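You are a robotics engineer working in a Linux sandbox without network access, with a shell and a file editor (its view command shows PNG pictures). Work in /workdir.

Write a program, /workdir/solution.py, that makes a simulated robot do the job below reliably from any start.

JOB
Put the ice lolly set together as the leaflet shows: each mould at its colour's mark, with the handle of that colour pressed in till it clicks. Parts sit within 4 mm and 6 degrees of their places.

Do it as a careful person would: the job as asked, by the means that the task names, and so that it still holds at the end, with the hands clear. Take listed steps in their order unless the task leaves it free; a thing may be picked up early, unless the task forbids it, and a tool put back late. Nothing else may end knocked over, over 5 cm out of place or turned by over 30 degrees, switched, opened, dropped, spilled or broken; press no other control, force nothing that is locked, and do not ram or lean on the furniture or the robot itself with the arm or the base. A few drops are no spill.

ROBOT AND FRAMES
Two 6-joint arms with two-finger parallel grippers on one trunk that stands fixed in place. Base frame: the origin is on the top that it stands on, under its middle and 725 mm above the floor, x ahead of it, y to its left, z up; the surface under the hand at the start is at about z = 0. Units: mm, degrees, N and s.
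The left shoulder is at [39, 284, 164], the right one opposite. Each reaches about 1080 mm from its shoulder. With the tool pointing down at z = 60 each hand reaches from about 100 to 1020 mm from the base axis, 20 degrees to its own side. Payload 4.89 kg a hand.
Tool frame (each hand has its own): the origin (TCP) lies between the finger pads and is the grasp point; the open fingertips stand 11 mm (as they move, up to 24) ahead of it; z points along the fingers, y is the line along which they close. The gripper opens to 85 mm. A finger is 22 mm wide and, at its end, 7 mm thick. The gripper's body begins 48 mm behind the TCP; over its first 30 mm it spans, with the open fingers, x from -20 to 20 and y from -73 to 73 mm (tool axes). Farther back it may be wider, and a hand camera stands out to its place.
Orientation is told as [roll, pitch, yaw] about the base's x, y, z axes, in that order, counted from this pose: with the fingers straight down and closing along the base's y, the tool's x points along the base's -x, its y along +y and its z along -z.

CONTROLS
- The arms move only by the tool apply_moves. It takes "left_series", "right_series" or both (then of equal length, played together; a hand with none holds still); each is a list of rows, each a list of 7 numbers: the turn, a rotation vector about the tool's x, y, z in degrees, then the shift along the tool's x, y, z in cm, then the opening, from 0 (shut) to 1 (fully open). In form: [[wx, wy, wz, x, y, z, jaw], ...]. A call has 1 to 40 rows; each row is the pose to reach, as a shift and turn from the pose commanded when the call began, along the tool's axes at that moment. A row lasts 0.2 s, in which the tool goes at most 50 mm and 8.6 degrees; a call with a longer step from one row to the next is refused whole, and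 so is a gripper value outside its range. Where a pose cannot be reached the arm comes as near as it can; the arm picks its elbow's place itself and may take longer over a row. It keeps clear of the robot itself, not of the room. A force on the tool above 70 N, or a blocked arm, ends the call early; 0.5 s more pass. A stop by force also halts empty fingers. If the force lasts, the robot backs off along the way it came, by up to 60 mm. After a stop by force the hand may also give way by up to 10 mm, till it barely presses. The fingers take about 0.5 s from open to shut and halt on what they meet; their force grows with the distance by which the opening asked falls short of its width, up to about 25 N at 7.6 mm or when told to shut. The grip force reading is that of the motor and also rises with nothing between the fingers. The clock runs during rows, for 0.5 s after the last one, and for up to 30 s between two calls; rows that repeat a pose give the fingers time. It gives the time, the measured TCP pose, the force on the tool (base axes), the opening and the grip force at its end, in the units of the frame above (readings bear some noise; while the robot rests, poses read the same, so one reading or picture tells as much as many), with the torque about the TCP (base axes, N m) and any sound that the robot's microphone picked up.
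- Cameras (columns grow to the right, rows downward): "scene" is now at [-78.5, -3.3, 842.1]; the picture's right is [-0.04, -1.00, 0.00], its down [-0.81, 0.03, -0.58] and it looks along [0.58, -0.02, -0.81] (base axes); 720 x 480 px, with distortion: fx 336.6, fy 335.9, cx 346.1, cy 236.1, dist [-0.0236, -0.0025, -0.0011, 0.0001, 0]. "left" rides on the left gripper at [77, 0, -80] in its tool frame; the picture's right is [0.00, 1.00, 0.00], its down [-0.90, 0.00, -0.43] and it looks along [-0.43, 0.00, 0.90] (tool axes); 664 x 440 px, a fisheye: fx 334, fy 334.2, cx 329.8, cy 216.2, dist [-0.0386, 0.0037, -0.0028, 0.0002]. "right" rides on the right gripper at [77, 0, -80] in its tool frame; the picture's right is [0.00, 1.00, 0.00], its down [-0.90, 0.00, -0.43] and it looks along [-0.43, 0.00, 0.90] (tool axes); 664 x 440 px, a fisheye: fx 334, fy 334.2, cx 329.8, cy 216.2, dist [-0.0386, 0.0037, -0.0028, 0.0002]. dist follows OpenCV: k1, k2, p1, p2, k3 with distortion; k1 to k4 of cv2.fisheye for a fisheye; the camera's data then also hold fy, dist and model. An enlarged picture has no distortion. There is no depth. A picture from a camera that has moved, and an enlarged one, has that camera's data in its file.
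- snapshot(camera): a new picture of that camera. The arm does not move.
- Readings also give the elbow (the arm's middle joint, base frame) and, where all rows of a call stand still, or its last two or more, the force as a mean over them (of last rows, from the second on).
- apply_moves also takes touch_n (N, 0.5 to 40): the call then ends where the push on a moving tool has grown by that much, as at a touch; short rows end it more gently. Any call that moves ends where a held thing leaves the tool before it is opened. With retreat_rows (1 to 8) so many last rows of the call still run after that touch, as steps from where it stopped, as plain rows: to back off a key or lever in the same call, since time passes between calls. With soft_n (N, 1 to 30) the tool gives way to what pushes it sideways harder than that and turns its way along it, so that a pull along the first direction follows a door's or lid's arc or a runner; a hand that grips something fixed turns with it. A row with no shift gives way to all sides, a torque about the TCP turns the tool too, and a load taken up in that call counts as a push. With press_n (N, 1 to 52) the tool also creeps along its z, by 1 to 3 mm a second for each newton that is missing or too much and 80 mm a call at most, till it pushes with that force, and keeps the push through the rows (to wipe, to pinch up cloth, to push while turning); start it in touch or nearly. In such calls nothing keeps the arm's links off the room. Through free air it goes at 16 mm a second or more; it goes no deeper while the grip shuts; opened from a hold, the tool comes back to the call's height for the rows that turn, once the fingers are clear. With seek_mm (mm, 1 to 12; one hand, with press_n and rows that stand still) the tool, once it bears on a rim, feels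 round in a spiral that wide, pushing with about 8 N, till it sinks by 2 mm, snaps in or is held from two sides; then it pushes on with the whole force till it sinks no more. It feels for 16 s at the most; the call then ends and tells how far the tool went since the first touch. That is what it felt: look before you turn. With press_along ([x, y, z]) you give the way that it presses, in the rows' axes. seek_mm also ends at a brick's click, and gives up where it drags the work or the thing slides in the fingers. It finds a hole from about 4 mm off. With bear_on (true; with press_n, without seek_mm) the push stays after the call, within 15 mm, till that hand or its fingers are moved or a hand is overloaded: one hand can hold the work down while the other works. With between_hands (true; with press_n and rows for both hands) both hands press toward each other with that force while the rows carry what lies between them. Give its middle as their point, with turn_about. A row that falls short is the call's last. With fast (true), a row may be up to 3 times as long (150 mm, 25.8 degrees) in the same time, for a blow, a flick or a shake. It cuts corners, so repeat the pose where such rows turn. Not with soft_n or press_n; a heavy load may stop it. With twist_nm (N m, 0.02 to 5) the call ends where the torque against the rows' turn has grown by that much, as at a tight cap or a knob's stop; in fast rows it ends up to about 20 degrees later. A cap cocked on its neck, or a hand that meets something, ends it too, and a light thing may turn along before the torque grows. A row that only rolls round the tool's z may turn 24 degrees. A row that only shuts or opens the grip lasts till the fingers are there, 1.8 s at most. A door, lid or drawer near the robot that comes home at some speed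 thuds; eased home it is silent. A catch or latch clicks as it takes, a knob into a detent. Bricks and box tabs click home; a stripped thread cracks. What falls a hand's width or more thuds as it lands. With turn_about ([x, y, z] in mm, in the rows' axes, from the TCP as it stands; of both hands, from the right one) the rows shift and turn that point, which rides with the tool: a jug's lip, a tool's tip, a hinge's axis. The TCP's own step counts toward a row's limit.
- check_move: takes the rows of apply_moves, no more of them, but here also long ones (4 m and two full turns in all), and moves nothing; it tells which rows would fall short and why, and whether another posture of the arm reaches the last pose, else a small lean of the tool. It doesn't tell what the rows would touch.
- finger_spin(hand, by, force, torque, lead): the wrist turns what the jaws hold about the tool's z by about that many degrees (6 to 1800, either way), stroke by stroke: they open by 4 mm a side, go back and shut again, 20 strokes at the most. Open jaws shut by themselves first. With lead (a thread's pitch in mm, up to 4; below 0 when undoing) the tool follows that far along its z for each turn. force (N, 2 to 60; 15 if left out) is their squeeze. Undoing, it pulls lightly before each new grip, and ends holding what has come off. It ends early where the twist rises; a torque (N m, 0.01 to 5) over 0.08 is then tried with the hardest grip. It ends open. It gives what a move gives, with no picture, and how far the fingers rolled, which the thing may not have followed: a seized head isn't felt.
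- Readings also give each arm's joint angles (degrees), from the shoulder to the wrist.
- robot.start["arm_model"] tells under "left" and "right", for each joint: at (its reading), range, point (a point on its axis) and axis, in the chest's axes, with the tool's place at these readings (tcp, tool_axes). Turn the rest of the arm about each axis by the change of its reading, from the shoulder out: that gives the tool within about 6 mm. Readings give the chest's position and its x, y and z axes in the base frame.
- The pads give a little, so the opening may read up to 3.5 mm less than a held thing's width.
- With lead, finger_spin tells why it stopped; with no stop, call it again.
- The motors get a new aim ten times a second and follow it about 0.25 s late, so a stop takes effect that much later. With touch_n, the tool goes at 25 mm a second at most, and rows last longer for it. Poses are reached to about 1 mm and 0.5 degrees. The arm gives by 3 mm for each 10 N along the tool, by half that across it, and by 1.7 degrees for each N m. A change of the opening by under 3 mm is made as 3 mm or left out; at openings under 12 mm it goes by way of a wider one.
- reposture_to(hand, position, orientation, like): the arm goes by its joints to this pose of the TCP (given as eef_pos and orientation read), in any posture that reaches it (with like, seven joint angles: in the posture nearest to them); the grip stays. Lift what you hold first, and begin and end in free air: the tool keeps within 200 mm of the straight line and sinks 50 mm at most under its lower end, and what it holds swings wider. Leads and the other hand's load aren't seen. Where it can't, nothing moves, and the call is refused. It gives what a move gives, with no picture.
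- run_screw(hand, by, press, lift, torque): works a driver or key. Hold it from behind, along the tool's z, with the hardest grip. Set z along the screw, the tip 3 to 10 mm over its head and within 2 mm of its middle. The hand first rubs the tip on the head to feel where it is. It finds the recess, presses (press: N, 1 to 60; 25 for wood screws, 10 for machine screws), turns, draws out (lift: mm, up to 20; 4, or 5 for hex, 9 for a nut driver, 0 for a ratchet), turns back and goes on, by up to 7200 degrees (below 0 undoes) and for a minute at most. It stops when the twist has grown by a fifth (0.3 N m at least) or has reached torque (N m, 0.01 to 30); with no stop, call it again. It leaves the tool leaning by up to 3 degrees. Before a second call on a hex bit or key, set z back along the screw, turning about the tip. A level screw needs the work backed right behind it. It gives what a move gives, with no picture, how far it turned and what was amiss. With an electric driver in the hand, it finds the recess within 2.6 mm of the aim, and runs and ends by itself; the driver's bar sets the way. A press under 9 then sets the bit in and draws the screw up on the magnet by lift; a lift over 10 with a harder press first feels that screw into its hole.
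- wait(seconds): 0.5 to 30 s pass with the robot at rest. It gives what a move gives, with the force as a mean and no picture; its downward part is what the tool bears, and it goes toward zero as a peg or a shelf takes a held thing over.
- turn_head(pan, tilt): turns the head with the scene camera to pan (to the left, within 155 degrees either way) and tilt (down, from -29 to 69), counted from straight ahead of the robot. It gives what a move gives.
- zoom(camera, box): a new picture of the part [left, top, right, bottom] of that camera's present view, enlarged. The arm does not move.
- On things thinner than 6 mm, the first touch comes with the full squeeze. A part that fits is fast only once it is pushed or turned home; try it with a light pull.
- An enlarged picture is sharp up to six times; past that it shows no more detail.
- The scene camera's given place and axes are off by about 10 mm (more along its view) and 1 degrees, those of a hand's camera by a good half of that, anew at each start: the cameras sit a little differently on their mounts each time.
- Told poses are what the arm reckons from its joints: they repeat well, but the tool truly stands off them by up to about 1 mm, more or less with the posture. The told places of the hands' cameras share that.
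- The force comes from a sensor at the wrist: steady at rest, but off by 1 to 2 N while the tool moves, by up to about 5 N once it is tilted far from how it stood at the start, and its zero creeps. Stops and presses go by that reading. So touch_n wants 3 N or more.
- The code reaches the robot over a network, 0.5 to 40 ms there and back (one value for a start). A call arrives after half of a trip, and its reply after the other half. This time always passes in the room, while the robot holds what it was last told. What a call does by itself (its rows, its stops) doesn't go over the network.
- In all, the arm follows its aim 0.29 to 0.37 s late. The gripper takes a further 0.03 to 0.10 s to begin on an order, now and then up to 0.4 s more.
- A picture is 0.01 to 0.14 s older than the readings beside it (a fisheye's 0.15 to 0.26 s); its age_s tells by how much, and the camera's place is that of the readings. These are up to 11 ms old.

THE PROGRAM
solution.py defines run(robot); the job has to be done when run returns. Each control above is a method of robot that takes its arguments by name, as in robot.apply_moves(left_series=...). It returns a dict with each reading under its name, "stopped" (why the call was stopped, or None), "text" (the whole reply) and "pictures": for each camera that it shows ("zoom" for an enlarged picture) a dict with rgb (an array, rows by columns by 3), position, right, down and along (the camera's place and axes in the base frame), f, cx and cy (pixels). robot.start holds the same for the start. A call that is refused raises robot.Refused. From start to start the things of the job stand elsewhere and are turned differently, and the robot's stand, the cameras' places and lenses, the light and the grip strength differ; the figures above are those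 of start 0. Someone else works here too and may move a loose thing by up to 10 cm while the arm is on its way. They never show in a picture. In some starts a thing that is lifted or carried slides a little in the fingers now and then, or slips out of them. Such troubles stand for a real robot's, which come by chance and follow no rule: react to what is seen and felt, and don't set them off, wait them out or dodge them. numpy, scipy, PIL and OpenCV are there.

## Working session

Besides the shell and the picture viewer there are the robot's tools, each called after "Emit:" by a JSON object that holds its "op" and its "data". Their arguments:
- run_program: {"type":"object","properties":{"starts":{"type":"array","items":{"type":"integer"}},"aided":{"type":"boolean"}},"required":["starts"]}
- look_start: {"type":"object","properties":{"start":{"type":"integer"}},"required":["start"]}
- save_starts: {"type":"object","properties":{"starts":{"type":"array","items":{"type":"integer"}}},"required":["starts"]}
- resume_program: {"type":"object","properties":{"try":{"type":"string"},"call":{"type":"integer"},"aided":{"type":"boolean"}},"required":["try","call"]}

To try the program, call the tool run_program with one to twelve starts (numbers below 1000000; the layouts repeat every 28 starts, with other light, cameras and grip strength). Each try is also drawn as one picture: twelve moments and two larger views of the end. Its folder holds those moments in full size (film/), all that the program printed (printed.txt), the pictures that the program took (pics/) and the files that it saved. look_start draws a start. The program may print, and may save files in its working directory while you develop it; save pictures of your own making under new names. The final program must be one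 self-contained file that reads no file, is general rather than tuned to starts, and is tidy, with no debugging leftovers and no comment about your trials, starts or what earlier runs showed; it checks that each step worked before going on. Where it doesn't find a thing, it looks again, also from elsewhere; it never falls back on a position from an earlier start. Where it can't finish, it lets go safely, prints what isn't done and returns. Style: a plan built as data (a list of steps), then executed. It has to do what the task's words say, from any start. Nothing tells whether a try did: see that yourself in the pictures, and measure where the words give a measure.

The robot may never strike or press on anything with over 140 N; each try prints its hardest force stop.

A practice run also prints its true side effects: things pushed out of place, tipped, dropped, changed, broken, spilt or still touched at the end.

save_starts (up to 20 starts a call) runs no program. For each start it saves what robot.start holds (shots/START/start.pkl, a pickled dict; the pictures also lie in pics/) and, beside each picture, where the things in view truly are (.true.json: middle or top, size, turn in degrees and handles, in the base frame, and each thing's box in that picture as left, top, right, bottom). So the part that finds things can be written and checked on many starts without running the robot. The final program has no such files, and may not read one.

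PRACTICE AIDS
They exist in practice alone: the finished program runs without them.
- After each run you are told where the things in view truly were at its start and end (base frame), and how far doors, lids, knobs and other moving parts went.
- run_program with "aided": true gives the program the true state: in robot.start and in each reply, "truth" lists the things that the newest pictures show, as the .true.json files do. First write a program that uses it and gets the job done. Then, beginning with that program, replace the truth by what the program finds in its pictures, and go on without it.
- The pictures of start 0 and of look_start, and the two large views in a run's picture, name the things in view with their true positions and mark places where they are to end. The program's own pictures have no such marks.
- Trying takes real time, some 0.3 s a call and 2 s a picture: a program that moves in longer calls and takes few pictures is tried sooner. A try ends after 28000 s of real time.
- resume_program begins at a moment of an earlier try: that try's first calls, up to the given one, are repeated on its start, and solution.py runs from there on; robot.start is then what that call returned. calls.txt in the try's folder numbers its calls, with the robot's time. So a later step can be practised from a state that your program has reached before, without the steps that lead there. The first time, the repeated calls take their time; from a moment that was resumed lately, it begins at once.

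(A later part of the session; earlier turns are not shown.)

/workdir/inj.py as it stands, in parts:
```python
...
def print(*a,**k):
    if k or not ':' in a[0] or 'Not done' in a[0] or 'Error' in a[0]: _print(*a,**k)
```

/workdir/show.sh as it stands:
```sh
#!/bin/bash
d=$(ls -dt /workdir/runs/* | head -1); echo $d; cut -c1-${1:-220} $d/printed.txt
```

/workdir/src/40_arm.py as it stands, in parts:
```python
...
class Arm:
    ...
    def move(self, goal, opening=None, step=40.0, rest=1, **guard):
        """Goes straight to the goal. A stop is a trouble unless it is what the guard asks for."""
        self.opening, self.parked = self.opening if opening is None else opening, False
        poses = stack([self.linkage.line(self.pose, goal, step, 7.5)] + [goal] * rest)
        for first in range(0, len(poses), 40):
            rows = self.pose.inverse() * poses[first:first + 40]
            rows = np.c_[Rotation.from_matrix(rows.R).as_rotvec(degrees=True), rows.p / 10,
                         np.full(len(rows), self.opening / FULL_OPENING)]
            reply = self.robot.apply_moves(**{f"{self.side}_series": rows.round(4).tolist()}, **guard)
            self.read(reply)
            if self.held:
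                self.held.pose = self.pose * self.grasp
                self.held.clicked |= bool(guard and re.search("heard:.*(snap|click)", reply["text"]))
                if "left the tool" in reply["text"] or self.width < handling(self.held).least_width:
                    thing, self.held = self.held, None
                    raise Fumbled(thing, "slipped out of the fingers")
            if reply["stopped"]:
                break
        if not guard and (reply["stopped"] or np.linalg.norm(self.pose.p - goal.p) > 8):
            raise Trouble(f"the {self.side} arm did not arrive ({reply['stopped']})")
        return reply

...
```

```bash
cd /workdir && cat mont.py; awk '$2>520 && $2<830' runs/032_start700014/calls.txt | tr '\n' ';' | sed 's/apply_moves/am/g; s/ s / /g'; echo; ls runs/032_start700014/pics | grep png | tr '\n' ' ' | sed 's/.png//g'; cat runs/032_start700014/pics/$(ls runs/032_start700014/pics | grep json | sed -n 80p)
```

```text
import sys,cv2,numpy as np
def mont(files,out,cols=3,scale=1.0):
    ims=[cv2.imread(f) if isinstance(f,str) else f for f in files]
    h=max(i.shape[0] for i in ims);w=max(i.shape[1] for i in ims)
    rows=(len(ims)+cols-1)//cols
    M=np.zeros((rows*h,cols*w,3),np.uint8)
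    for k,i in enumerate(ims):
        M[k//cols*h:k//cols*h+i.shape[0],k%cols*w:k%cols*w+i.shape[1]]=i
    if scale!=1: M=cv2.resize(M,None,fx=scale,fy=scale,interpolation=cv2.INTER_AREA)
    cv2.imwrite(out,M)
if __name__=='__main__':
    mont(sys.argv[4:],sys.argv[1],int(sys.argv[2]),float(sys.argv[3]))
226 524.6 am;227 526.5 am;228 526.5 zoom;229 528.9 am;230 530.1 am;231 533.6 am;232 535.3 am;233 537.6 am;234 540.5 am;235 540.5 zoom;236 541.8 am;237 543.2 am;238 544.3 am;239 549.6 am;240 550.6 am;241 552.3 am;242 554.6 am;243 554.6 zoom;244 554.8 zoom;245 560.0 am;246 562.2 am;247 562.2 zoom;248 564.2 am;249 565.5 am;250 569.0 am;251 570.6 am;252 572.4 am;253 574.1 am;254 578.0 am;255 578.0 zoom;256 578.1 zoom;257 593.0 am;258 593.0 zoom;259 593.1 zoom;260 606.5 zoom;261 611.1 am;262 611.2 zoom;263 616.1 am;264 618.0 am;265 618.0 zoom;266 623.0 am;267 623.0 zoom;268 627.2 am;269 627.2 zoom;270 629.7 am;271 629.7 zoom;272 631.7 am;273 633.6 am;274 637.1 am;275 639.0 am;276 641.0 am;277 644.7 am;278 646.6 am;279 646.7 zoom;280 646.8 zoom;281 666.3 zoom;282 670.1 am;283 672.2 am;284 672.2 zoom;285 674.3 am;286 675.6 am;287 679.1 am;288 680.7 am;289 683.0 am;290 684.9 am;291 685.0 zoom;292 686.3 am;293 687.7 am;294 688.8 am;295 694.1 am;296 696.3 am;297 697.5 am;298 698.6 am;299 700.7 am;300 702.9 am;301 703.0 zoom;302 703.1 zoom;303 707.6 am;304 709.5 am;305 709.5 zoom;306 711.6 am;307 712.9 am;308 716.3 am;309 718.0 am;310 720.3 am;311 722.4 am;312 722.4 zoom;313 723.7 am;314 725.2 am;315 726.3 am;316 731.5 am;317 732.6 am;318 734.3 am;319 736.5 am;320 736.6 zoom;321 736.8 zoom;322 739.7 am;323 741.6 am;324 741.6 zoom;325 743.8 am;326 745.1 am;327 748.6 am;328 750.5 am;329 752.7 am;330 754.0 am;331 754.0 zoom;332 755.3 am;333 756.8 am;334 757.8 am;335 763.1 am;336 765.4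 am;337 766.5 am;338 767.6 am;339 769.3 am;340 771.5 am;341 771.6 zoom;342 771.7 zoom;343 773.8 am;344 773.9 zoom;345 785.8 am;346 785.8 zoom;347 785.9 zoom;348 812.0 am;349 812.0 zoom;350 812.1 zoom;
000_left 000_right 000_scene 002_zoom 005_zoom 008_zoom 011_zoom 015_zoom 017_zoom 022_zoom 025_zoom 028_zoom 032_zoom 041_zoom 052_zoom 053_zoom 055_zoom 058_zoom 060_zoom 076_zoom 079_zoom 081_zoom 083_zoom 086_zoom 088_zoom 094_zoom 096_zoom 099_zoom 102_zoom 107_zoom 115_zoom 123_zoom 124_zoom 127_zoom 135_zoom 143_zoom 144_zoom 147_zoom 155_zoom 163_zoom 164_zoom 167_zoom 175_zoom 183_zoom 184_zoom 188_zoom 195_zoom 203_zoom 204_zoom 207_zoom 215_zoom 223_zoom 224_zoom 237_zoom 238_zoom 241_zoom 248_zoom 259_zoom 260_zoom 263_zoom 271_zoom 279_zoom 280_zoom 284_zoom 292_zoom 293_zoom 296_zoom 297_zoom 298_zoom 300_zoom 303_zoom 305_zoom 308_zoom 310_zoom 318_zoom 319_zoom 320_zoom 324_zoom 331_zoom 342_zoom 343_zoom 346_zoom 353_zoom 361_zoom 362_zoom 366_zoom 373_zoom 383_zoom 384_zoom 386_zoom 389_zoom 390_zoom 392_zoom 393_zoom 396_zoom 397_zoom 398_zoom 401_zoom 403_zoom 404_zoom 406_zoom 407_zoom 410_zoom 411_zoom 413_zoom 414_zoom 416_zoom 417_zoom 420_zoom 421_zoom 423_zoom 424_zoom 426_zoom 427_zoom 430_zoom 431_zoom 433_zoom 434_zoom 435_zoom 437_zoom 438_zoom 440_zoom 441_zoom 444_zoom 445_zoom 447_zoom 448_zoom 450_zoom 451_zoom 454_zoom 455_zoom 457_zoom 458_zoom 460_zoom 461_zoom 464_zoom 465_zoom 466_zoom 468_zoom 469_zoom 471_zoom 472_zoom 474_zoom 475_zoom 477_zoom 478_zoom 481_zoom 482_zoom 484_zoom 485_zoom 487_zoom 488_zoom 491_zoom 492_zoom 494_zoom 495_zoom 496_zoom {"position": [588.0, -76.2, 303.8], "right": [-0.8697, -0.4937, -0.0055], "down": [-0.4504, 0.7887, 0.4186], "along": [-0.2022, 0.3666, -0.9082], "f": 328.7, "cx": 326.6, "cy": 451.0, "age_s":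 0.215}
```

```bash
cd /workdir && cat src/40_arm.py src/45_plan.py
```

```text
# ---------------------------------------------------------------- moving

FULL_OPENING, RELEASE_SPARE, AMPLE_GAP = 85.0, 12.0, 15.0
LINK_BALLS = (14, 26, 4, 3, 12, 4, 4, 3)


@dataclass
class Handling:
    """How a kind of thing is taken: grips are tool poses in its own axes, the best liked at the lowest cost."""
    width: float
    least_width: float
    lift: float
    entry: float
    spins: tuple
    grips: Pose
    costs: np.ndarray


def round_grips(top, *families):
    """The grip from straight above at that height, and families of others: leans, heights and setbacks."""
    options = [(0, top, 0)] + [(side * lean, height, back) for family in families
                               for side, lean, height, back in product((1, -1), *family)]
    lean, height, back = np.array(options, float).T
    along = heading(lean)[:, [1, 2, 0]] * (1, 1, -1)
    costs = np.sqrt(np.abs(lean)) + (lean / 25) ** 2 + 3 * (lean < 0) + back / 3 + (top - height) / 10
    return range(0, 360, 15), tool_pose(height[:, None] * Z - back[:, None] * along, along, Y), costs


def side_grips():
    """The frame by its two long sides."""
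    y, z = np.array(list(product((0, -52, 52), (12, 15, 18)))).T
    return (0, 180), tool_pose(np.c_[0 * y, y, z], -Z, X), np.abs(y) / 10 + z - 12


def web_grips():
    """The frame by the web between two holes, with a finger in each."""
    y, z, lean = np.array(list(product((0, -52, 52), (14, 18, 20.5, 22), (0, -10, 10, -20, 20)))).T
    along = heading(lean)[:, [1, 2, 0]] * (1, 1, -1)
    grips = tool_pose(y[:, None] * Y - (z - 11 * np.abs(along[:, 0]))[:, None] * along, along, Y)
    return (0, 180), grips, np.abs(y) / 5 + 1.5 * (z - 14) + np.abs(lean) / 2


def leaflet_grips():
    y, lean, flip = np.array(list(product(range(-180, 181, 30), range(-40, 41, 10), (-1, 1)))).T
    normal, _, up = turn(-Y * SHEET_LEAN).T
    along = heading(lean)[:, :2] @ np.array([-up, Y])
    grips = tool_pose(SHEET_FOOT * X + (SHEET_HEIGHT + 2) * up + y[:, None] * Y, along, flip[:, None] * normal)
    return (0,), grips, np.abs(y) / 40 + np.abs(lean) / 10


MOULD_GRIPS = (range(15, 91, 15), (29, 20, 8), (0, 7, 14)), ((105, 120, 135), (8, -20), (0, 7, 14))
HANDLE_GRIPS = (((15, 30, 45), (38,), (0, 8)), (range(60, 136, 15), (27, 31), (11, 16, 19)),
                (range(60, 136, 15), (-22,), (8, 16)))
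HANDLING = {"mould": Handling(35, 28, 96, 38, *round_grips(29, *MOULD_GRIPS)),
            "handle": Handling(18, 5, 100, 50, *round_grips(38, *HANDLE_GRIPS)),
            "frame": Handling(50, 43, 60, 14, *side_grips()),
            "web": Handling(22, 11, 60, 14, *web_grips()),
            "leaflet": Handling(3, -1, 50, 0, *leaflet_grips())}


def handling(thing):
    """A frame that got away from one grip is taken by the other."""
    return HANDLING["web" if thing.kind == "frame" and thing.fumbles % 2 else thing.kind]


def way_out(thing, tool):
    return -tool.z if thing.kind == "leaflet" else Z


def crowding(gaps):
    """A cost that grows as the gaps narrow and is infinite at a contact."""
    return np.where(gaps.min(-1) < 0, np.inf, 4 * np.sqrt(((1 - gaps / AMPLE_GAP) ** 4).sum(-1)))


class Arm:
    def __init__(self, robot, side, scene):
        self.robot, self.side, self.scene, self.camera = robot, side, scene, Camera(side)
        self.linkage = Linkage(np.add(robot.start["chest position"], robot.start["arm_model"][side]["point"][0]))
        self.other = self.held = self.grasp = self.taken_at = None
        self.parked = False
        self.read(robot.start)
        self.note_bulk()
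        self.opening, self.rest_joints = min(self.width, FULL_OPENING), (-10, 0)

    def read(self, reply):
        position, angles, self.force, self.width, self.joints = (
            np.array(reply[f"{self.side}_{name}"], float)
            for name in ("eef_pos", "orientation", "force", "width", "joint angles"))
        self.pose = Pose(position, Rotation.from_euler("xyz", angles, degrees=True).as_matrix() * (-1, 1, -1))

    def balls(self, poses, opening):
        """Centres and radii of balls that cover hand and arm at each pose, and the joints' slack."""
        _, slack, links = self.linkage.solve(poses)
        hand = hand_balls(opening)
        centres, radii = [poses.points(hand[:, :3])], [hand[:, 3]]
        for (a, b, radius), count in zip(links, LINK_BALLS):
            centres.append(np.linspace(a, b, count, axis=-2))
            radii.append(np.full(count, radius))
        return np.concatenate(centres, -2), np.concatenate(radii), slack

    def note_bulk(self):
        """Notes the room that the arm takes up where it rests while the other one works."""
        solids = [Block("other", (a + b) / 2, (r, r, np.linalg.norm(b - a) / 2 + r), R=upright_to(b - a))
                  for a, b, r in self.linkage.solve(self.pose)[2]]
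        solids.append(Block("other", self.pose.at(20, 0, -90), (90, 75, 115), R=self.pose.R))
        self.bulk = Thing("arm", "other", solids, level(0, 0, 0, 0), margin=15)

    def gaps(self, poses, opening):
        """For each pose, the spare room of the joints and of every ball; at fingers and load it counts triple."""
        centres, radii, slack = self.balls(poses, opening)
        radii = radii + np.interp(radii, (8, 25, 32), (0, 3, 8))
        if self.held:
            load = self.grasp.points(self.held.coarse_skin)
            centres, radii = np.concatenate([centres, poses.points(load)], 1), np.r_[radii, np.full(len(load), 6)]
        points = centres.reshape(-1, 3)
        free = np.minimum(np.tile(radii + AMPLE_GAP, len(poses)), points[:, 2])
        for thing in self.scene.obstacles(self.held) + [self.other.bulk]:
            free = thing.distance(points, free)
        gaps = (free.reshape(len(poses), -1) - radii) * np.where(radii < 10, 3, 1)
        return np.minimum(np.c_[gaps, slack], AMPLE_GAP)

    def cost(self, poses, opening, shifts=(0,)):
        """How crowded the arm is at worst at each pose, shifted in each of these ways."""
        cost = np.where(self.linkage.solve(poses)[1] < 0, np.inf, 0.0)
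        for shift in shifts:
            left = np.isfinite(cost)
            if left.any():
                cost[left] = np.maximum(cost[left], crowding(self.gaps(poses.shifted(shift)[left], opening)))
        return cost

    def effort(self, poses):
        return (np.abs(self.linkage.roll(poses) - self.linkage.roll(self.pose)) + angle(poses.z, self.pose.z)) / 90

    def catches_others(self, thing, tools):
        """For each tool pose, whether something besides this thing reaches in between the fingers."""
        throat = tools.points(np.outer((-40, -25, -10), Z)).reshape(-1, 3)
        free = np.full(len(throat), 10.0)
        for other in self.scene.known(thing):
            free = other.distance(throat, free)
        return free.reshape(len(tools), -1).min(1) < 8

    def holds(self, thing, pose, grips, spare):
        """For each grip, the best tool pose to hold the thing at this pose, and its cost."""
        how = handling(thing)
        if thing.round:
            across = np.cross(Z, pose.z) if abs(pose.z[2]) < 0.98 else self.scene.stand.pose.R[:, 0]
            pose = tool_pose(pose.p, pose.z, across)
        tools = stack([pose * level(0, 0, 0, spin) * grips for spin in how.spins])
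        shifts = [way_out(thing, tools) * how.lift * share for share in (0, 1, 0.5, 0.2)]
        with supposing(thing, pose):
            cost = self.cost(tools, how.width + spare, shifts) + self.effort(tools)
        cost = np.where(self.catches_others(thing, tools), np.inf, cost).reshape(-1, len(grips))
        return tools[cost.argmin(0) * len(grips) + np.arange(len(grips))], cost.min(0)

    def route(self, start, goal):
        """Stops on a free way to the goal: straight, over the top, or by a place farther off."""
        ends = minimum_filter1d(self.gaps(stack([start, goal]), self.width).min(0), 3)
        heights = np.add.outer((0, 30, 70, 130, 200), sorted((start.p[2], goal.p[2]))[::-1]).ravel()
        ways = [[]] + [[end.shifted(Z * (height - end.p[2])) for end in (start, goal)] for height in heights]
        middle = self.linkage.line(start, goal)
        middle = middle[len(middle) // 2]
        for far, rise, yaw in product((80, 180), (30, 130), range(0, 360, 45)):
            aside = middle.shifted(far * heading(yaw) + Z * rise)
            ways += [[aside], [start.shifted(Z * rise), aside, goal.shifted(Z * rise)]]
        narrow = []
        for way in ways:
            stops = [start, *way, goal]
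            gaps = self.gaps(stack(list(map(self.linkage.line, stops, stops[1:]))), self.width).min(0)
            if (gaps >= np.minimum(ends, 10) - 2).all():
                return stops[1:]
            if (gaps >= np.minimum(ends, 0) - 2).all():
                narrow.append((gaps.min().round(), stops[1:]))
        return max(narrow, key=lambda way: way[0])[1] if narrow else None

    def can_pass(self, *stops):
        return all(map(self.route, (self.pose, *stops), stops))

    def move(self, goal, opening=None, step=40.0, rest=1, **guard):
        """Goes straight to the goal. A stop is a trouble unless it is what the guard asks for."""
        self.opening, self.parked = self.opening if opening is None else opening, False
        poses = stack([self.linkage.line(self.pose, goal, step, 7.5)] + [goal] * rest)
        for first in range(0, len(poses), 40):
            rows = self.pose.inverse() * poses[first:first + 40]
            rows = np.c_[Rotation.from_matrix(rows.R).as_rotvec(degrees=True), rows.p / 10,
                         np.full(len(rows), self.opening / FULL_OPENING)]
            reply = self.robot.apply_moves(**{f"{self.side}_series": rows.round(4).tolist()}, **guard)
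            self.read(reply)
            if self.held:
                self.held.pose = self.pose * self.grasp
                self.held.clicked |= bool(guard and re.search("heard:.*(snap|click)", reply["text"]))
                if "left the tool" in reply["text"] or self.width < handling(self.held).least_width:
                    thing, self.held = self.held, None
                    raise Fumbled(thing, "slipped out of the fingers")
            if reply["stopped"]:
                break
        if not guard and (reply["stopped"] or np.linalg.norm(self.pose.p - goal.p) > 8):
            raise Trouble(f"the {self.side} arm did not arrive ({reply['stopped']})")
        return reply

    def travel(self, goal):
        stops = self.route(self.pose, goal)
        if stops is None:
            raise NoRoom(f"the {self.side} arm has no free way")
        for stop in stops:
            if np.linalg.norm(stop.p - self.pose.p) > 0.3 or np.abs(stop.R - self.pose.R).max() > 0.003:
                self.move(stop, step=40 if min(stop.p[2], self.pose.p[2]) > 200 else 20)

    def travel_to_best(self, poses, costs):
        """Goes to the cheapest of the poses that has a free way, and tells which it was."""
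        costs = costs + self.cost(poses, self.width) + self.effort(poses)
        for k in np.argsort(costs)[:8]:
            if np.isfinite(costs[k]) and self.can_pass(poses[k]):
                self.travel(poses[k])
                return k
        raise NoRoom(f"the {self.side} arm finds no free place")

    def set_opening(self, opening):
        self.move(self.pose, opening, rest=3)

    def park(self):
        """Raises the hand high over its own side of the table."""
        if not self.parked:
            swing, *_, roll = self.linkage.solve(self.pose)[0]
            options = np.array([*product((-20, -10, 0, 10, 20, 30, swing), (-10, 0, 10)), self.rest_joints])
            poses = stack([self.linkage.tool_at((s, a, 42 - a, 42, 90, np.clip(roll, -90, 90))) for s, a in options])
            self.rest_joints = options[self.travel_to_best(poses, np.abs(options - self.rest_joints).sum(1) / 20)]
            self.note_bulk()
            self.parked = True

    def lower(self, goal, touch=8.0, step=4.0):
        """Feels its way to the goal and tells how far short of it something stopped the tool."""
        start = self.pose.p
        self.move(goal, step=step, touch_n=touch)
        return dot(goal.p - self.pose.p, unit(goal.p - start))

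    def press(self, force, **options):
        self.move(self.pose, rest=7, press_n=force, press_along=(-self.pose.R[2]).tolist(), **options)

    def ease_off(self, unloaded):
        """Rises till the tool bears no more than it did in free air."""
        for _ in range(6):
            load = self.force[2] - unloaded[2]
            if load < 4:
                break
            self.move(self.pose.shifted(Z * 0.35 * load), touch_n=40)

    def take(self, thing):
        self.set_opening(0)
        if not handling(thing).least_width < self.width < handling(thing).width + 3:
            raise Fumbled(thing, "is not between the fingers")
        grasp = self.pose.inverse() * thing.pose
        if thing.round:
            grasp = Pose(grasp.p * (1, 0, 1), upright_to(grasp.z * (1, 0, 1)))
        self.held, self.grasp, self.taken_at, thing.assembled = thing, grasp, thing.pose, False

    def can_press(self):
        """Whether the held handle sits deep and straight enough in the fingers to be pressed home."""
        return self.grasp.z[2] < -0.8 and abs(self.grasp.z[1]) < 0.09 and self.grasp.at(0, 0, 38)[2] < 11

    def release(self):
        thing, self.held = self.held, None
        self.set_opening(handling(thing).width + RELEASE_SPARE)
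        self.move(self.pose.shifted(way_out(thing, self.pose) * handling(thing).lift), step=15)

    def unfold(self):
        """Brings an arm that starts bent over backward up, round and forward into its working posture."""
        swing, lean, _, bend, _, _, roll = self.joints
        if abs(swing - self.linkage.solve(self.pose)[0][0]) < 10:
            return
        for s, a, b, share in ((swing, (lean - 15) / 2, (bend + 27) / 2, 1), (swing, -15, 27, 1),
                               (0.67 * swing, -15, 27, 0.67), (0.4 * swing, -5, 20, 0.4), (20, 0, 35, 0.1)):
            pose = self.linkage.tool_at((s, a, b, a + b, 90, self.linkage.side * roll * share))
            angles = Rotation.from_matrix(pose.R * (-1, 1, -1)).as_euler("xyz", degrees=True)
            reply = self.robot.reposture_to(hand=self.side, position=pose.p.tolist(), orientation=angles.tolist(),
                                            like=[float(q) for q in (s, a, 0, b, a + b, 90, roll * share)])
            self.read(reply)
            self.note_bulk()
            if reply["stopped"]:
                raise Trouble(f"the {self.side} arm could not unfold ({reply['stopped']})")


@contextmanager
def supposing(thing, pose, margin=0.0):
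    before, thing.pose, thing.margin = (thing.pose, thing.margin), pose, margin
    try:
        yield
    finally:
        thing.pose, thing.margin = before


# ---------------------------------------------------------------- choosing how to move a thing

RELAY_SPOTS = ((-70, 60), (-45, -60), (90, -250), (-110, 60), (30, -260))


@dataclass
class Transfer:
    arm: Arm
    goal: Pose
    pick: Pose
    put: Pose
    spare: float
    cost: float


def cheapest(transfers):
    return min((t for t in transfers if t and np.isfinite(t.cost)), key=lambda t: t.cost, default=None)


def best_transfer(arms, thing, goal):
    """The arm and the grip with which the thing is best taken to the goal, or None; the first arm is preferred."""
    how, best = handling(thing), None
    for count, spare, good_enough in ((1, 20, 15), (None, 20, np.inf), (None, 10, np.inf)):
        for rank, arm in enumerate(arms):
            picks, taking = arm.holds(thing, thing.pose, how.grips[:count], spare)
            usable = np.flatnonzero(np.isfinite(taking))
            if not len(usable):
                continue
            puts, leaving = arm.holds(thing, goal, how.grips[usable], RELEASE_SPARE)
            costs = taking[usable] + leaving + how.costs[usable] + 3 * rank
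            for k in np.argsort(costs)[:7:3]:
                ends = picks[usable[k]], puts[k]
                lifted = [end.shifted(way_out(thing, end) * how.lift) for end in ends]
                if costs[k] < (best.cost if best else np.inf) and arm.can_pass(*lifted):
                    best = Transfer(arm, goal, *ends, spare, costs[k])
        if best and best.cost < good_enough:
            break
    return best


def is_free(scene, arms, thing, pose, gap):
    """Whether the thing could rest at the pose with this gap to everything beside it."""
    points = pose.points(thing.skin)
    points[:, 2] = np.maximum(points[:, 2], points[:, 2].min() + gap + 1)
    others = scene.known(thing) + [scene.neck] + [arm.bulk for arm in arms]
    return all(other.distance(points, np.full(len(points), gap + 1.0)).min() > gap for other in others)


def best_relay(scene, arms, thing, goal):
    """A transfer to a free spot on the board from which the goal can be reached with a new grip."""
    options, grips = [], handling(thing).grips
    if not any(np.isfinite(arm.holds(thing, thing.pose, grips, 10)[1]).any() for arm in arms):
        return None
    for x, y in RELAY_SPOTS:
        for axis in [Z] * (thing.kind == "mould") + [thing.lying(Y), thing.lying(-Y)]:
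            spot = scene.board.pose * Pose(np.array([x, y, 0.0]), upright_to(axis))
            spot = spot.shifted(Z * (BOARD_TOP - thing.foot(spot)))
            first = is_free(scene, [], thing, spot, 6) and best_transfer(arms, thing, spot)
            with supposing(thing, spot):
                second = first and best_transfer(arms, thing, goal)
            if second:
                options.append(replace(first, cost=first.cost + second.cost))
        if options:
            break
    return cheapest(options)


def best_clearing(scene, arms, errands):
    """A slide of the leaflet that lets the first of the errands (thing, goal) be done, and most of the others."""
    leaflet, slides, options = scene.leaflet, [], []
    for distance in (60, 90, 120, 150, 180, -60, -120):
        places = (leaflet.pose * level(drift, distance, 0, 0) for drift in (0, -8, 8, -16, 16, -24))
        for aside in islice((place for place in places if is_free(scene, [], leaflet, place, 8)), 1):
            slide = best_transfer(arms, leaflet, aside)
            if slide and is_free(scene, [slide.arm.other], leaflet, aside, -15):
                slides.append(slide)
    for margin in (10, 0):
        for slide in slides:
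            with supposing(leaflet, slide.goal, margin):
                transfers = [best_transfer(arms, *errand) for errand in errands]
            if transfers[0]:
                options.append(replace(slide, cost=slide.cost + sum(t.cost if t else 60 for t in transfers)))
        if options:
            break
    return cheapest(options)
```

```bash
cd /workdir/runs/032_start700014/pics && python /workdir/mont.py /workdir/m.png 4 0.55 284_zoom.png 292_zoom.png 293_zoom.png 296_zoom.png 297_zoom.png 300_zoom.png 303_zoom.png 305_zoom.png 308_zoom.png 310_zoom.png 318_zoom.png 319_zoom.png && python /workdir/mont.py /workdir/m1.png 4 0.55 320_zoom.png 324_zoom.png 343_zoom.png 362_zoom.png 384_zoom.png 386_zoom.png 389_zoom.png 390_zoom.png; python -c "
import cv2;print(cv2.imread('/workdir/m.png').shape)"
```

```text
(1096, 1584, 3)
```

View /workdir/m.png

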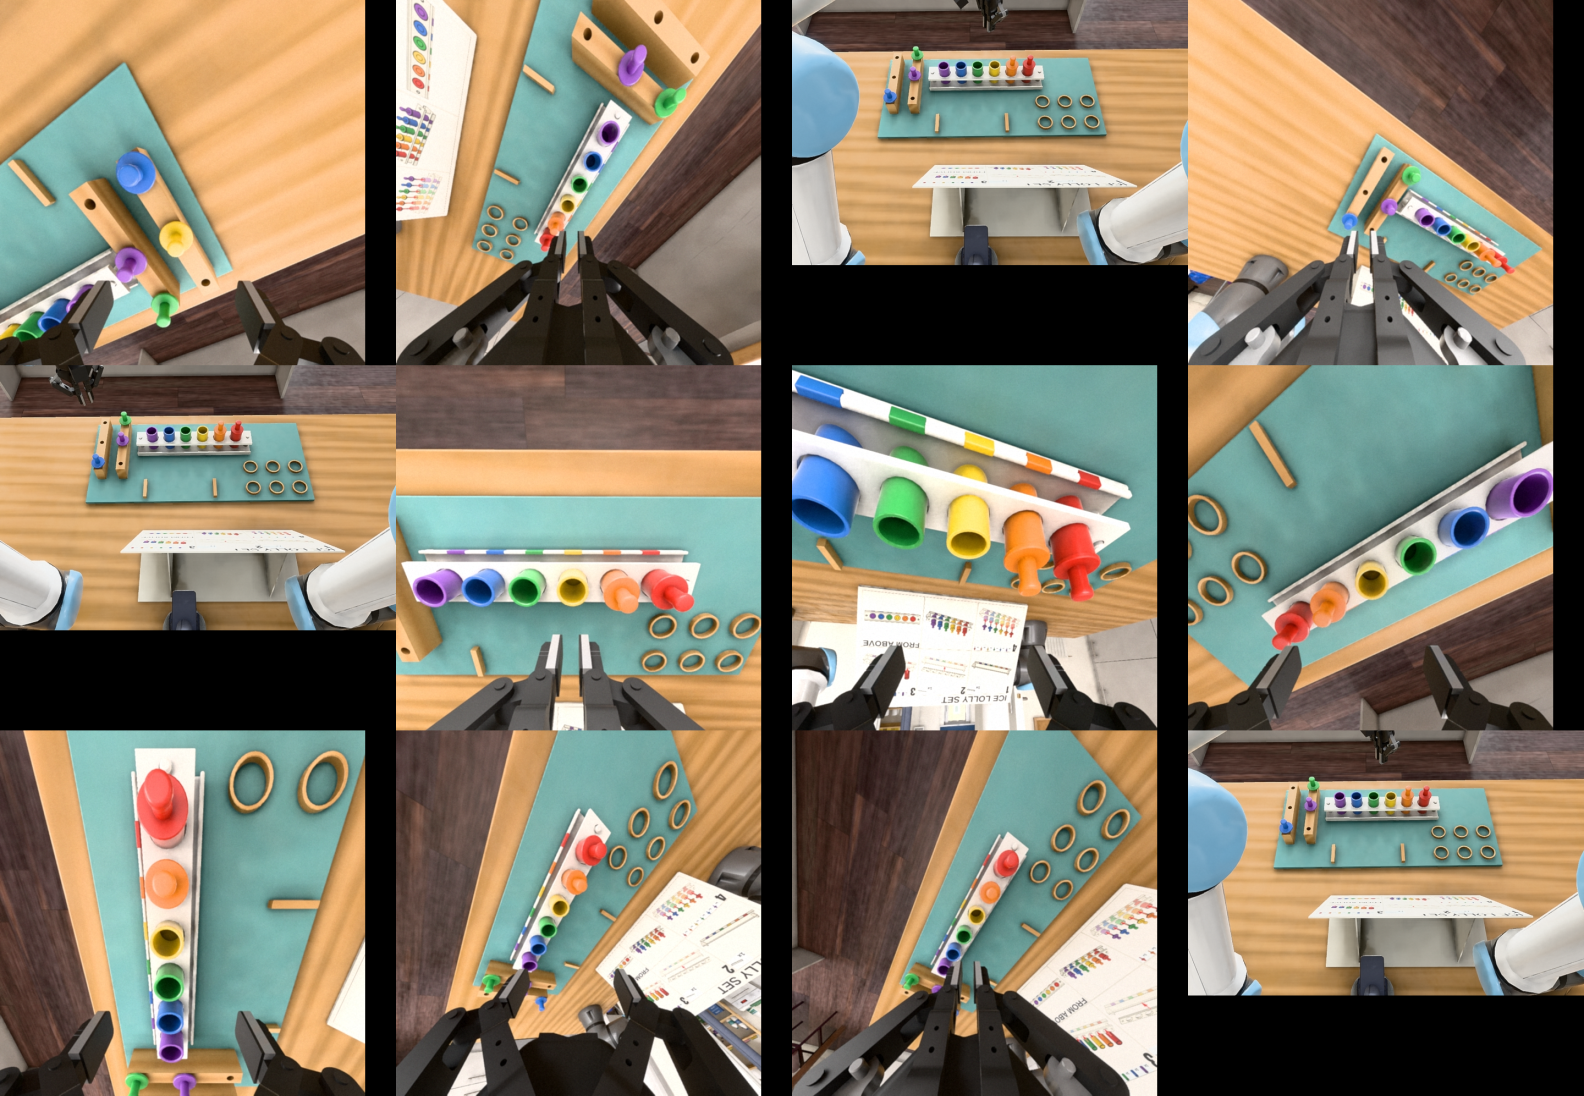

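View /workdir/m1.png

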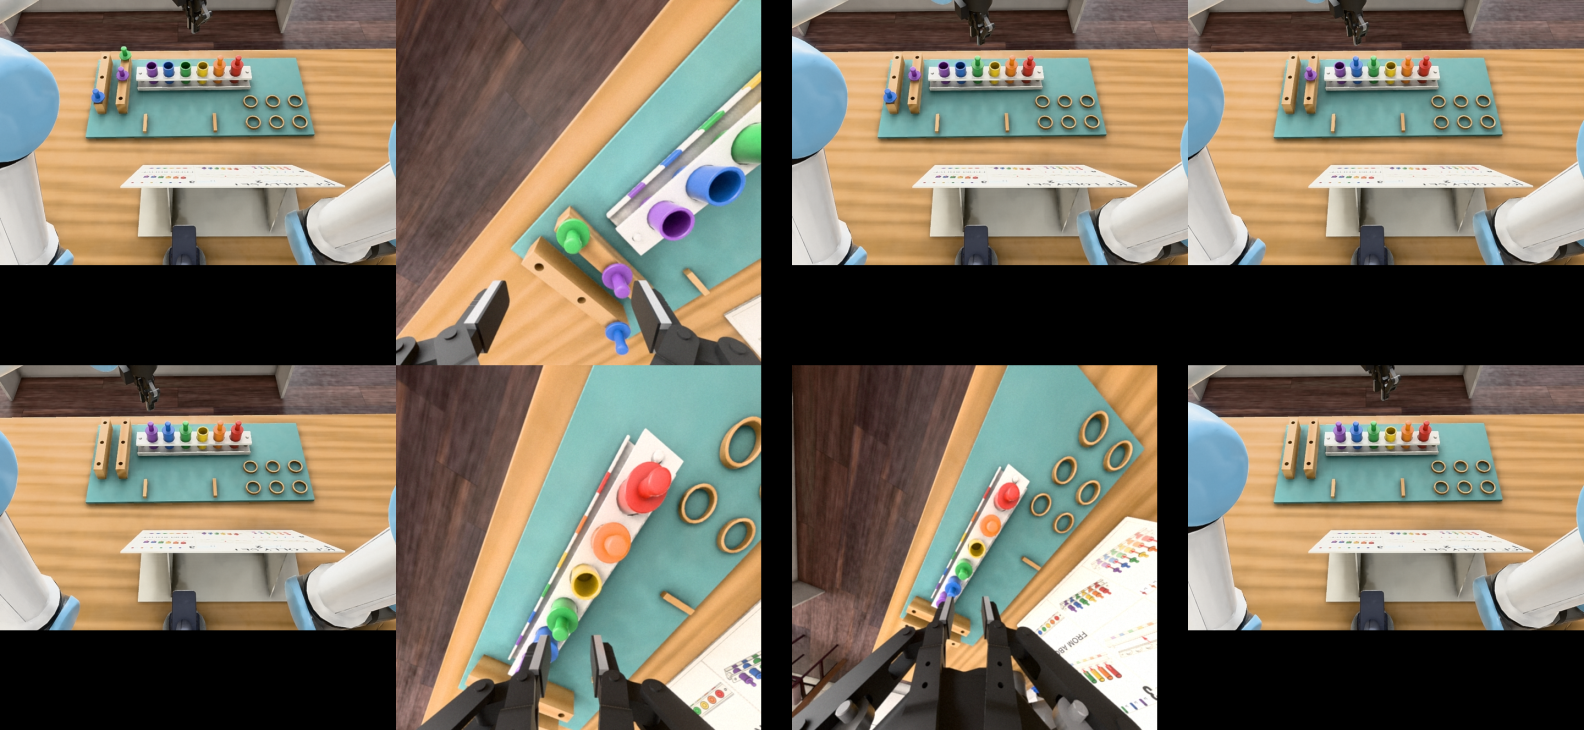

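```bash
cd /workdir && for k in handle mould frame; do echo "== $k"; grep -c "$k slipped" runs/*/printed.txt | grep -v ':0' | sed 's/runs\///; s/\/printed.txt//' | tr '\n' ' '; echo; done; ls runs | wc -l; sed -n '/^class Scene/,$p' src/30_sight.py
```

```text
== handle
030_start525379:1 030_start92594:1 032_start700014:1 032_start700026:1 
== mould
016_start3:1 017_start8:1 018_start15:1 019_start15:2 020_start3:1 021_start18:2 023_start1009:1 024_start16823:2 024_start28002:1 030_start525379:1 032_start306733:1 032_start653930:2 032_start700001:1 032_start700026:1 
== frame
032_start700026:1 
130
class Scene:
    """The things on the table, and the fitting of their outlines to pictures."""

    def __init__(self):
        self.board, self.stand, self.frame, self.leaflet = new_board(), new_stand(), new_frame(), new_leaflet()
        self.moulds = {colour: new_mould(colour) for colour in COLOURS}
        self.handles = {colour: new_handle(colour) for colour in COLOURS}
        self.parts = [*self.moulds.values(), *self.handles.values()]
        self.neck, self.keep_out = new_neck(), new_keep_out()
        self.things = [self.board, self.stand, self.frame, self.leaflet] + self.parts

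    def known(self, *leaving_out):
        return [thing for thing in self.things if thing.pose is not None and thing not in leaving_out]

    def obstacles(self, held):
        return self.known(held) + [thing for thing in (self.neck, self.keep_out) if thing.pose]

    def assembly(self):
        """The stand with all that is assembled on it as one thing, and each member's place in that."""
        origin = self.stand.pose or self.stand.last_pose
        places = {thing: origin.inverse() * (thing.pose or thing.last_pose) for thing in self.things if thing.assembled}
        solids = [solid.placed(place) for thing, place in places.items() for solid in thing.solids]
        return Thing("set", "white", solids, last_pose=origin), places

    def visible_outline(self, view, thing):
        """The outline where nothing hides it and nothing of its own colour lies behind."""
        eye = view.pose.p
        points, out, colours = thing.outline(thing.pose, eye)
        shown = np.isfinite(view.sample(view.rgb, points[None])[0, :, 0]) & ~view.in_line_with_robot(points + out)
        for other in self.known(thing) if shown.any() else ():
            for colour, entry in other.entries(eye, points + 1.5 * out):
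                shown &= (entry > 0.98) & ((colours != colour) | np.isinf(entry))
        return points[shown], out[shown], colours[shown]

    def shows(self, view, thing):
        return len(self.visible_outline(view, thing)[0]) > 60

    def edges(self, view, thing, reach):
        """For each outline point: how far out the picture's edge lies (mm), and the pixels per mm."""
        points, out, colours = self.visible_outline(view, thing)
        scale = np.linalg.norm(view.project(points + out) - view.project(points), axis=1)
        miss = np.full(len(points), np.nan)
        for colour in set(colours):
            chosen = np.flatnonzero(colours == colour)
            pixels = np.ceil(max(reach * np.median(scale[chosen]), 3))
            steps = np.arange(-pixels - 3, pixels + 3.1, 0.5)
            line = points[chosen, None] + (steps / scale[chosen, None])[..., None] * out[chosen, None]
            rgb, like = view.sample(view.rgb, line), view.sample(view.likeness(colour), line)
            contrast = np.linalg.norm(rgb[:, 5:-7] - rgb[:, 7:-5], axis=-1)
            drop = np.maximum(like[:, :-12] - like[:, 12:] - 0.06, 0)
            score = np.nan_to_num(contrast * np.sqrt(drop))
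            rows, best = np.arange(len(score)), (score * (1 - 0.6 * (steps[6:-6] / pixels) ** 2)).argmax(1)
            before, peak, after = (score[rows, np.clip(best + k, 0, score.shape[1] - 1)] for k in (-1, 0, 1))
            offset = steps[6 + best] + 0.25 * (after - before) / np.maximum(2 * peak - before - after, 1e-6)
            found = (peak > 0.008) & (np.abs(offset - steps[6 + best]) < 1) & (np.abs(steps[6 + best]) < pixels)
            miss[chosen[found]] = (offset / scale[chosen])[found]
        return points, out, miss, scale

    def adjust(self, views, spreads, reaches, camera=None):
        """Moves things, each within about its spread, and a camera's mount till outlines meet edges."""
        motions = block_diag(*spreads.values(), freely(10, 1) * bool(camera))
        total = np.zeros(motions.shape[1])
        for reach in reaches:
            rows, misses, scales = [], [], []
            for view, (k, thing) in product(views, enumerate(spreads)):
                points, out, miss, scale = self.edges(view, thing, reach)
                slope = np.zeros((len(points), len(motions)))
                slope[:, 6 * k:6 * k + 6] = np.c_[out, np.radians(np.cross(points - thing.pose.p, out))]
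                if view.camera is camera:
                    eye = view.pose
                    slope[:, -6:] = -np.c_[out @ eye.R, np.radians(np.cross(points - eye.p, out)) @ eye.R]
                found = np.isfinite(miss)
                rows.append((slope * scale[:, None])[found] @ motions)
                misses.append((miss * scale)[found])
                scales.append(scale[found])
            rows, misses, step = np.vstack(rows), np.concatenate(misses), 0 * total
            for share in (0.6, 0.4, 0.25, 0.25):
                slack = np.maximum(share * reach * np.concatenate(scales), 0.6)
                weighted = rows.T / (1 + ((misses - rows @ step) / slack) ** 2) ** 1.5
                step = np.linalg.solve(weighted @ rows + np.eye(len(step)), weighted @ misses - total)
            total += step
            *nudges, remount = (motions @ step).reshape(-1, 6)
            for thing, nudge in zip(spreads, nudges):
                thing.pose = thing.pose.nudged(nudge)
            if camera:
                camera.mount = camera.mount * Pose(remount[:3], turn(remount[3:]))

    def support(self, views, thing):
        """The share of the thing's visible outline that lies on edges; 0 where too little of it shows."""
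        miss, scale = np.hstack([self.edges(view, thing, 2)[2:] for view in views])
        return np.mean(np.abs(miss) < np.maximum(1.5 / scale, 0.9)) if len(miss) > 25 else 0.0

    def match(self, views, thing, guesses, shifts):
        """For each guess the shift at which the thing's colour stops best at its outline, best first."""
        results = []
        for guess in guesses:
            score = np.zeros(len(shifts))
            for view in views:
                points, out, colours = thing.outline(guess, view.pose.p)
                chosen = np.flatnonzero(colours == thing.colour)[::1 + len(points) // 80]
                gap = max(0.6 * np.linalg.norm(shifts[1] - shifts[0]), 1.5 * view.pose.local(guess.p)[2] / view.f)
                inside, outside = (view.sample(view.likeness(thing.colour), shifts[:, None] + rim[chosen])
                                   for rim in (points - gap * out, points + gap * out))
                score += np.nan_to_num(inside - outside).mean(1)
            results.append((score.max(), guess.shifted(shifts[score.argmax()])))
        return [pose for _, pose in sorted(results, key=lambda result: -result[0])]

    def sunk(self, thing):
        """Whether it is the frame, fitted into the stand's floor, which looks much like it."""
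        inside = (RIM_OFFSET, PIN_OFFSET, STAND_FLOOR + 2)
        return thing is self.frame and self.stand.pose and (np.abs(self.stand.pose.local(thing.pose.p)) < inside).all()

    def settle(self, views, thing, guesses, spread, reaches, enough=0.5, plenty=0.8):
        """Fits the thing from each guess and keeps the best fit; tells whether the pictures bear it out."""
        fits = [(enough, thing.pose, False)]
        for guess in guesses:
            thing.pose = guess
            self.adjust(views, {thing: spread}, reaches)
            fits.append((0 if self.sunk(thing) else self.support(views, thing), thing.pose, True))
            if fits[-1][0] > plenty:
                break
        _, thing.pose, found = max(fits, key=lambda fit: fit[0])
        return found

    def find_ends(self, views, thing):
        """A long thing's sides fit even where its ends do not: tries it farther along either way."""
        guesses = [thing.pose * level(0, along, 0, 0) for along in (0, -13, 13, -26, 26, -39, 39, -52, 52)]
        self.settle(views, thing, guesses, sliding(10, 1), (8, 4, 2), self.support(views, thing) + 0.02, 0.95)

    def flat_guess(self, view, thing, height, around, span=450, cell=4.0):
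        """Where a flat thing's pattern fits best into the picture as seen from above."""
        def table(half):
            points = grid(half, cell)
            return points.reshape(2 * [round(len(points) ** 0.5)] + [3])

        ground, patch = table(span) + around * (1, 1, 0), table(cell * (np.abs(thing.skin).max() * 1.2 // cell))
        like = view.likeness(thing.colour) - (thing.colour == "white") * view.likeness("teal")
        top = np.nan_to_num(view.sample(like, ground + (height + thing.solids[0].pose.p[2]) * Z))
        top[view.in_line_with_robot(ground)] = 0
        for other in self.known(thing):
            if other.colour == thing.colour:
                top[other.plan_view(other.pose.local(ground))] = 0
        inside = thing.plan_view(patch).astype(np.float32)
        border = cv2.dilate(inside, np.ones((9, 9))) - inside
        pattern, middle = inside / inside.sum() - border / border.sum(), (len(patch) - 1) / 2
        fits = []
        for yaw in range(-90, 90, 3):
            turned = cv2.warpAffine(pattern, cv2.getRotationMatrix2D((middle, middle), yaw, 1), pattern.shape)
            score = cv2.filter2D(top, -1, turned, borderType=cv2.BORDER_CONSTANT)
            fits.append((score.max(), *ground.reshape(-1, 3)[score.argmax(), :2], height, yaw))
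        return level(*max(fits)[1:])

    def sight_frame(self, view, around):
        """Finds the waiting frame; by how much it seems too high or too low is put down to the camera's mount."""
        frame = self.frame
        guesses = (self.flat_guess(view, frame, FRAME_WAITING + rise, around) for rise in (0, 15, -15))
        if not self.settle([view], frame, guesses, np.diag([20, 20, 20, 0, 0, 4]), (10, 6, 4, 3, 2), 0.4, 0.9):
            return False
        rise = (FRAME_WAITING - frame.pose.p[2]) * Z
        frame.pose, view.camera.mount = frame.pose.shifted(rise), view.camera.mount.shifted(rise @ view.told.R)
        return True

    def follow_hand(self, view, sighting, *things):
        """Turns the head's camera, with the things found by it alone, till that sighting meets the frame."""
        correction = turn(np.degrees(np.cross(unit(sighting), unit(view.pose.local(self.frame.pose.p)))))
        before, view.camera.mount = view.pose, view.camera.mount * Pose(0 * Z, correction)
        for thing in things:
            thing.pose = thing.pose.shifted((view.pose.at(*before.local(thing.pose.p)) - thing.pose.p) * (1, 1, 0))

    def reconcile(self, views):
        """Fits board, stand, frame and a hand camera's mount to its views; tells whether they come to agree."""
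        camera, flat = views[0].camera, (self.board, self.stand, self.frame)
        mount, poses = camera.mount, [thing.pose for thing in flat]
        for offset in sorted(grid(14, 14), key=np.linalg.norm):
            camera.mount = mount.shifted(offset)
            for thing, pose in zip(flat, poses):
                thing.pose = pose.shifted(views[0].told.R @ offset * (1, 1, 0))
            self.adjust(views, dict.fromkeys(flat, sliding(15, 3)), (16, 12, 8, 4), camera)
            for thing in flat:
                self.find_ends(views, thing)
            self.adjust(views, dict.fromkeys(flat[1:], sliding(15, 3)), (3, 1.5, 1), camera)
            if self.support(views, self.frame) > 0.7:
                return True
        return False

    def colour_spots(self, views, colour, count=20):
        """The places over the table, in sight of a hand, where the views agree on a part-sized patch of the colour."""
        ground = self.board.pose.points(np.stack(np.mgrid[-600:200:5.0, -760:760:5.0, 0:1], -1)[:, :, 0])
        spots, from_hand = [], [view.camera.name != "scene" for view in views]
        for height in (20, 48, 76, 104):
            seen = np.array([view.sample(view.likeness(colour), ground + height * Z) for view in views])
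            top = (np.nansum(seen, 0) / (np.isfinite(seen).sum(0) + 0.3)).astype(np.float32)
            patch = cv2.GaussianBlur(top, (0, 0), 2) - cv2.GaussianBlur(top, (0, 0), 9)
            peaks = (patch == cv2.dilate(patch, np.ones((9, 9)))) & (patch > 0.05) & np.isfinite(seen[from_hand]).any(0)
            spots += zip(patch[peaks], ground[peaks] + height * Z)
        return [place for _, place in sorted(spots, key=lambda spot: -spot[0])[:count]]

    def part_guesses(self, views, thing):
        """Where the views suggest a mould or a handle: upright first, then lying or leaning."""
        spots = self.colour_spots(views, thing.colour)
        for tilts in ((0,), (90, 60), (30,)) if thing.kind == "mould" else ((0,), (110, 73), (35, 150, 180)):
            axes = [turn(heading(yaw) * tilt) @ Z for tilt in tilts for yaw in range(0, 360, 30 if tilt % 180 else 360)]
            guesses = []
            for spot, axis in product(spots, axes):
                pose = Pose(spot, upright_to(axis))
                drops = REST_LEVELS - thing.foot(pose)
                guesses += [pose.shifted(drop * Z) for drop in drops if abs(drop) < 16]
            guesses = self.match(views, thing, guesses, grid(16, 4))
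            yield from islice((guess for guess in guesses if self.vacant(thing, guess)), 4)

    def find_part(self, views, thing):
        if self.settle(views, thing, self.part_guesses(views, thing), freely(6, 6), (6, 3, 2), 0.55, 0.7):
            self.comes_to_rest(views, thing)

    def vacant(self, thing, pose):
        core = pose.points(np.outer((-20, 0, 20) if thing.kind == "mould" else (18, 26, 34), Z))
        return all(other.distance(core, np.full(3, 9.0)).min() > 5 for other in self.known(thing) if other.round)

    def follow_part(self, views, thing):
        """Finds a part again near where it was last seen, if need be turned another way."""
        before = thing.pose
        near = self.match(views, thing, [before.shifted(rise * Z) for rise in (0, -8, 8)], grid(10, 2))
        turned = (guess for guess in self.part_guesses(views, thing) if np.linalg.norm(guess.p - before.p) < 40)
        return (self.settle(views, thing, near[:2] + [before], freely(5, 5), (4, 2, 1.5))
                or self.settle(views, thing, turned, freely(6, 6), (6, 3, 2), 0.7))

    def floor_under(self, thing):
        """The height at which the part's lower end would rest where it is."""
        if thing.kind == "handle" and thing.pose.z[2] > 0.5:
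            return RACK_TOP - 44
        for ground, height in ((self.stand, STAND_FLOOR), (self.board, BOARD_TOP)):
            if ground.pose and (np.abs(ground.pose.local(thing.pose.p)) < ground.solids[0].half)[:2].all():
                return height
        return 0.0

    def comes_to_rest(self, views, thing):
        """Tries the part as standing or lying straight on what is under it; keeps that where it fits about as well."""
        axes = [Z, thing.lying(thing.pose.z)] + [-Z] * (thing.kind == "mould")
        axis = min(axes, key=lambda axis: angle(axis, thing.pose.z))
        straight = Pose(thing.pose.p, upright_to(axis))
        sight = sum(unit(thing.pose.p - view.pose.p) for view in views)
        drop = self.floor_under(thing) - thing.foot(straight)
        if angle(axis, thing.pose.z) > 8 or abs(drop) > 9:
            return False
        resting, enough = straight.shifted(drop * sight / sight[2]), max(0.5, self.support(views, thing) - 0.15)
        return self.settle(views, thing, [resting], sliding(5, 2), (4, 2, 1.5), enough)

    def trace_holes(self, views):
        """Refines the seated frame by the faint shade in its holes, as far as that shows."""
        shades = [Rod("dark", 18.5, 4, 4.1, y=y) for y in SLOTS]
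        shaded, self.frame.pose = replace(self.frame, solids=self.frame.solids + shades), None
        self.adjust(views, {shaded: sliding(0.5, 0.05)}, (2, 1.5, 1))
        self.frame.pose = shaded.pose

    def tell_ends(self, views, part):
        """Turns the part end for end if the views say so; tells whether they are clear about it."""
        reverse = Pose(part.pose.at(0, 0, 20 * (part.kind == "handle")), upright_to(-part.pose.z))
        if part.kind == "handle":
            enough = self.support(views, part) + 0.08
            self.settle(views, part, [reverse] if enough < 0.9 else [], freely(5, 5), (6, 3, 1.5), enough)
            return self.support(views, part) > 0.65
        evidence = self.mouth_evidence(views, part)
        part.pose = reverse if evidence < 0 else part.pose
        return abs(evidence) > 0.08

    def mouth_evidence(self, views, mould):
        """How clearly the end that the mould's axis points to, and not the other, shows a dark bore in a light rim."""
        evidence, radii = 0.0, np.array([4, 8, 11, 14.5, 15.3, 16.1])
        for view, end in product(views, (-1, 1)):
            rings = mould.pose.points(circle(12) * radii[:, None, None] + 36 * end * Z)
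            sight = view.pose.p - rings.mean((0, 1))
            facing, light = end * dot(mould.pose.z, unit(sight)), view.sample(view.rgb, rings).max(-1)
            hidden = [entry < 1 for other in self.known(mould) for _, entry in other.entries(view.pose.p, rings[2])]
            if (facing > max(0.3, 0.5 * np.linalg.norm(sight) / view.f) and np.isfinite(light).all()
                    and not np.any(hidden + [view.in_line_with_robot(rings[2])])):
                bore, rim = np.percentile(light[:3], 25), np.percentile(light[3:].max(0), 25)
                evidence += end * facing * np.clip(0.78 - bore / (rim + 1e-3), -0.25, 0.35)
        return evidence

    def read_marks(self, views):
        """Each colour's place along the stand, from the marks on one of its rims."""
        readings, across = [], ((-2, -3), (-1.5, 0), (0, 0), (1.5, 0), (2, -3))
        for side in (-1, 1):
            strips = self.stand.pose.points([[(side * RIM_OFFSET + x, y + along, STAND_RIM + z) for along in (-6, 0, 6)]
                                             for y in SLOTS for x, z in across])
            seen = np.array([[view.sample(view.likeness(colour), strips).mean(1).reshape(len(SLOTS), -1).max(1)
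                              for view in views] for colour in COLOURS])
            scores = np.nansum(seen, 1) / np.maximum(np.isfinite(seen).sum(1), 1)
            colours, slots = linear_sum_assignment(-scores)
            readings.append((np.sort(scores[colours, slots])[1], side, slots))
        second_faintest, side, slots = max(readings, key=lambda reading: reading[0])
        if second_faintest < 0.1:
            raise Trouble("the colour marks could not be read")
        self.stand.solids = new_stand().solids + [Block(colour, (side * RIM_OFFSET, y, STAND_RIM - 3.8), (2.2, 11, 4))
                                                  for colour, y in zip(COLOURS, SLOTS[slots])]
        return dict(zip(COLOURS, SLOTS[slots]))
```

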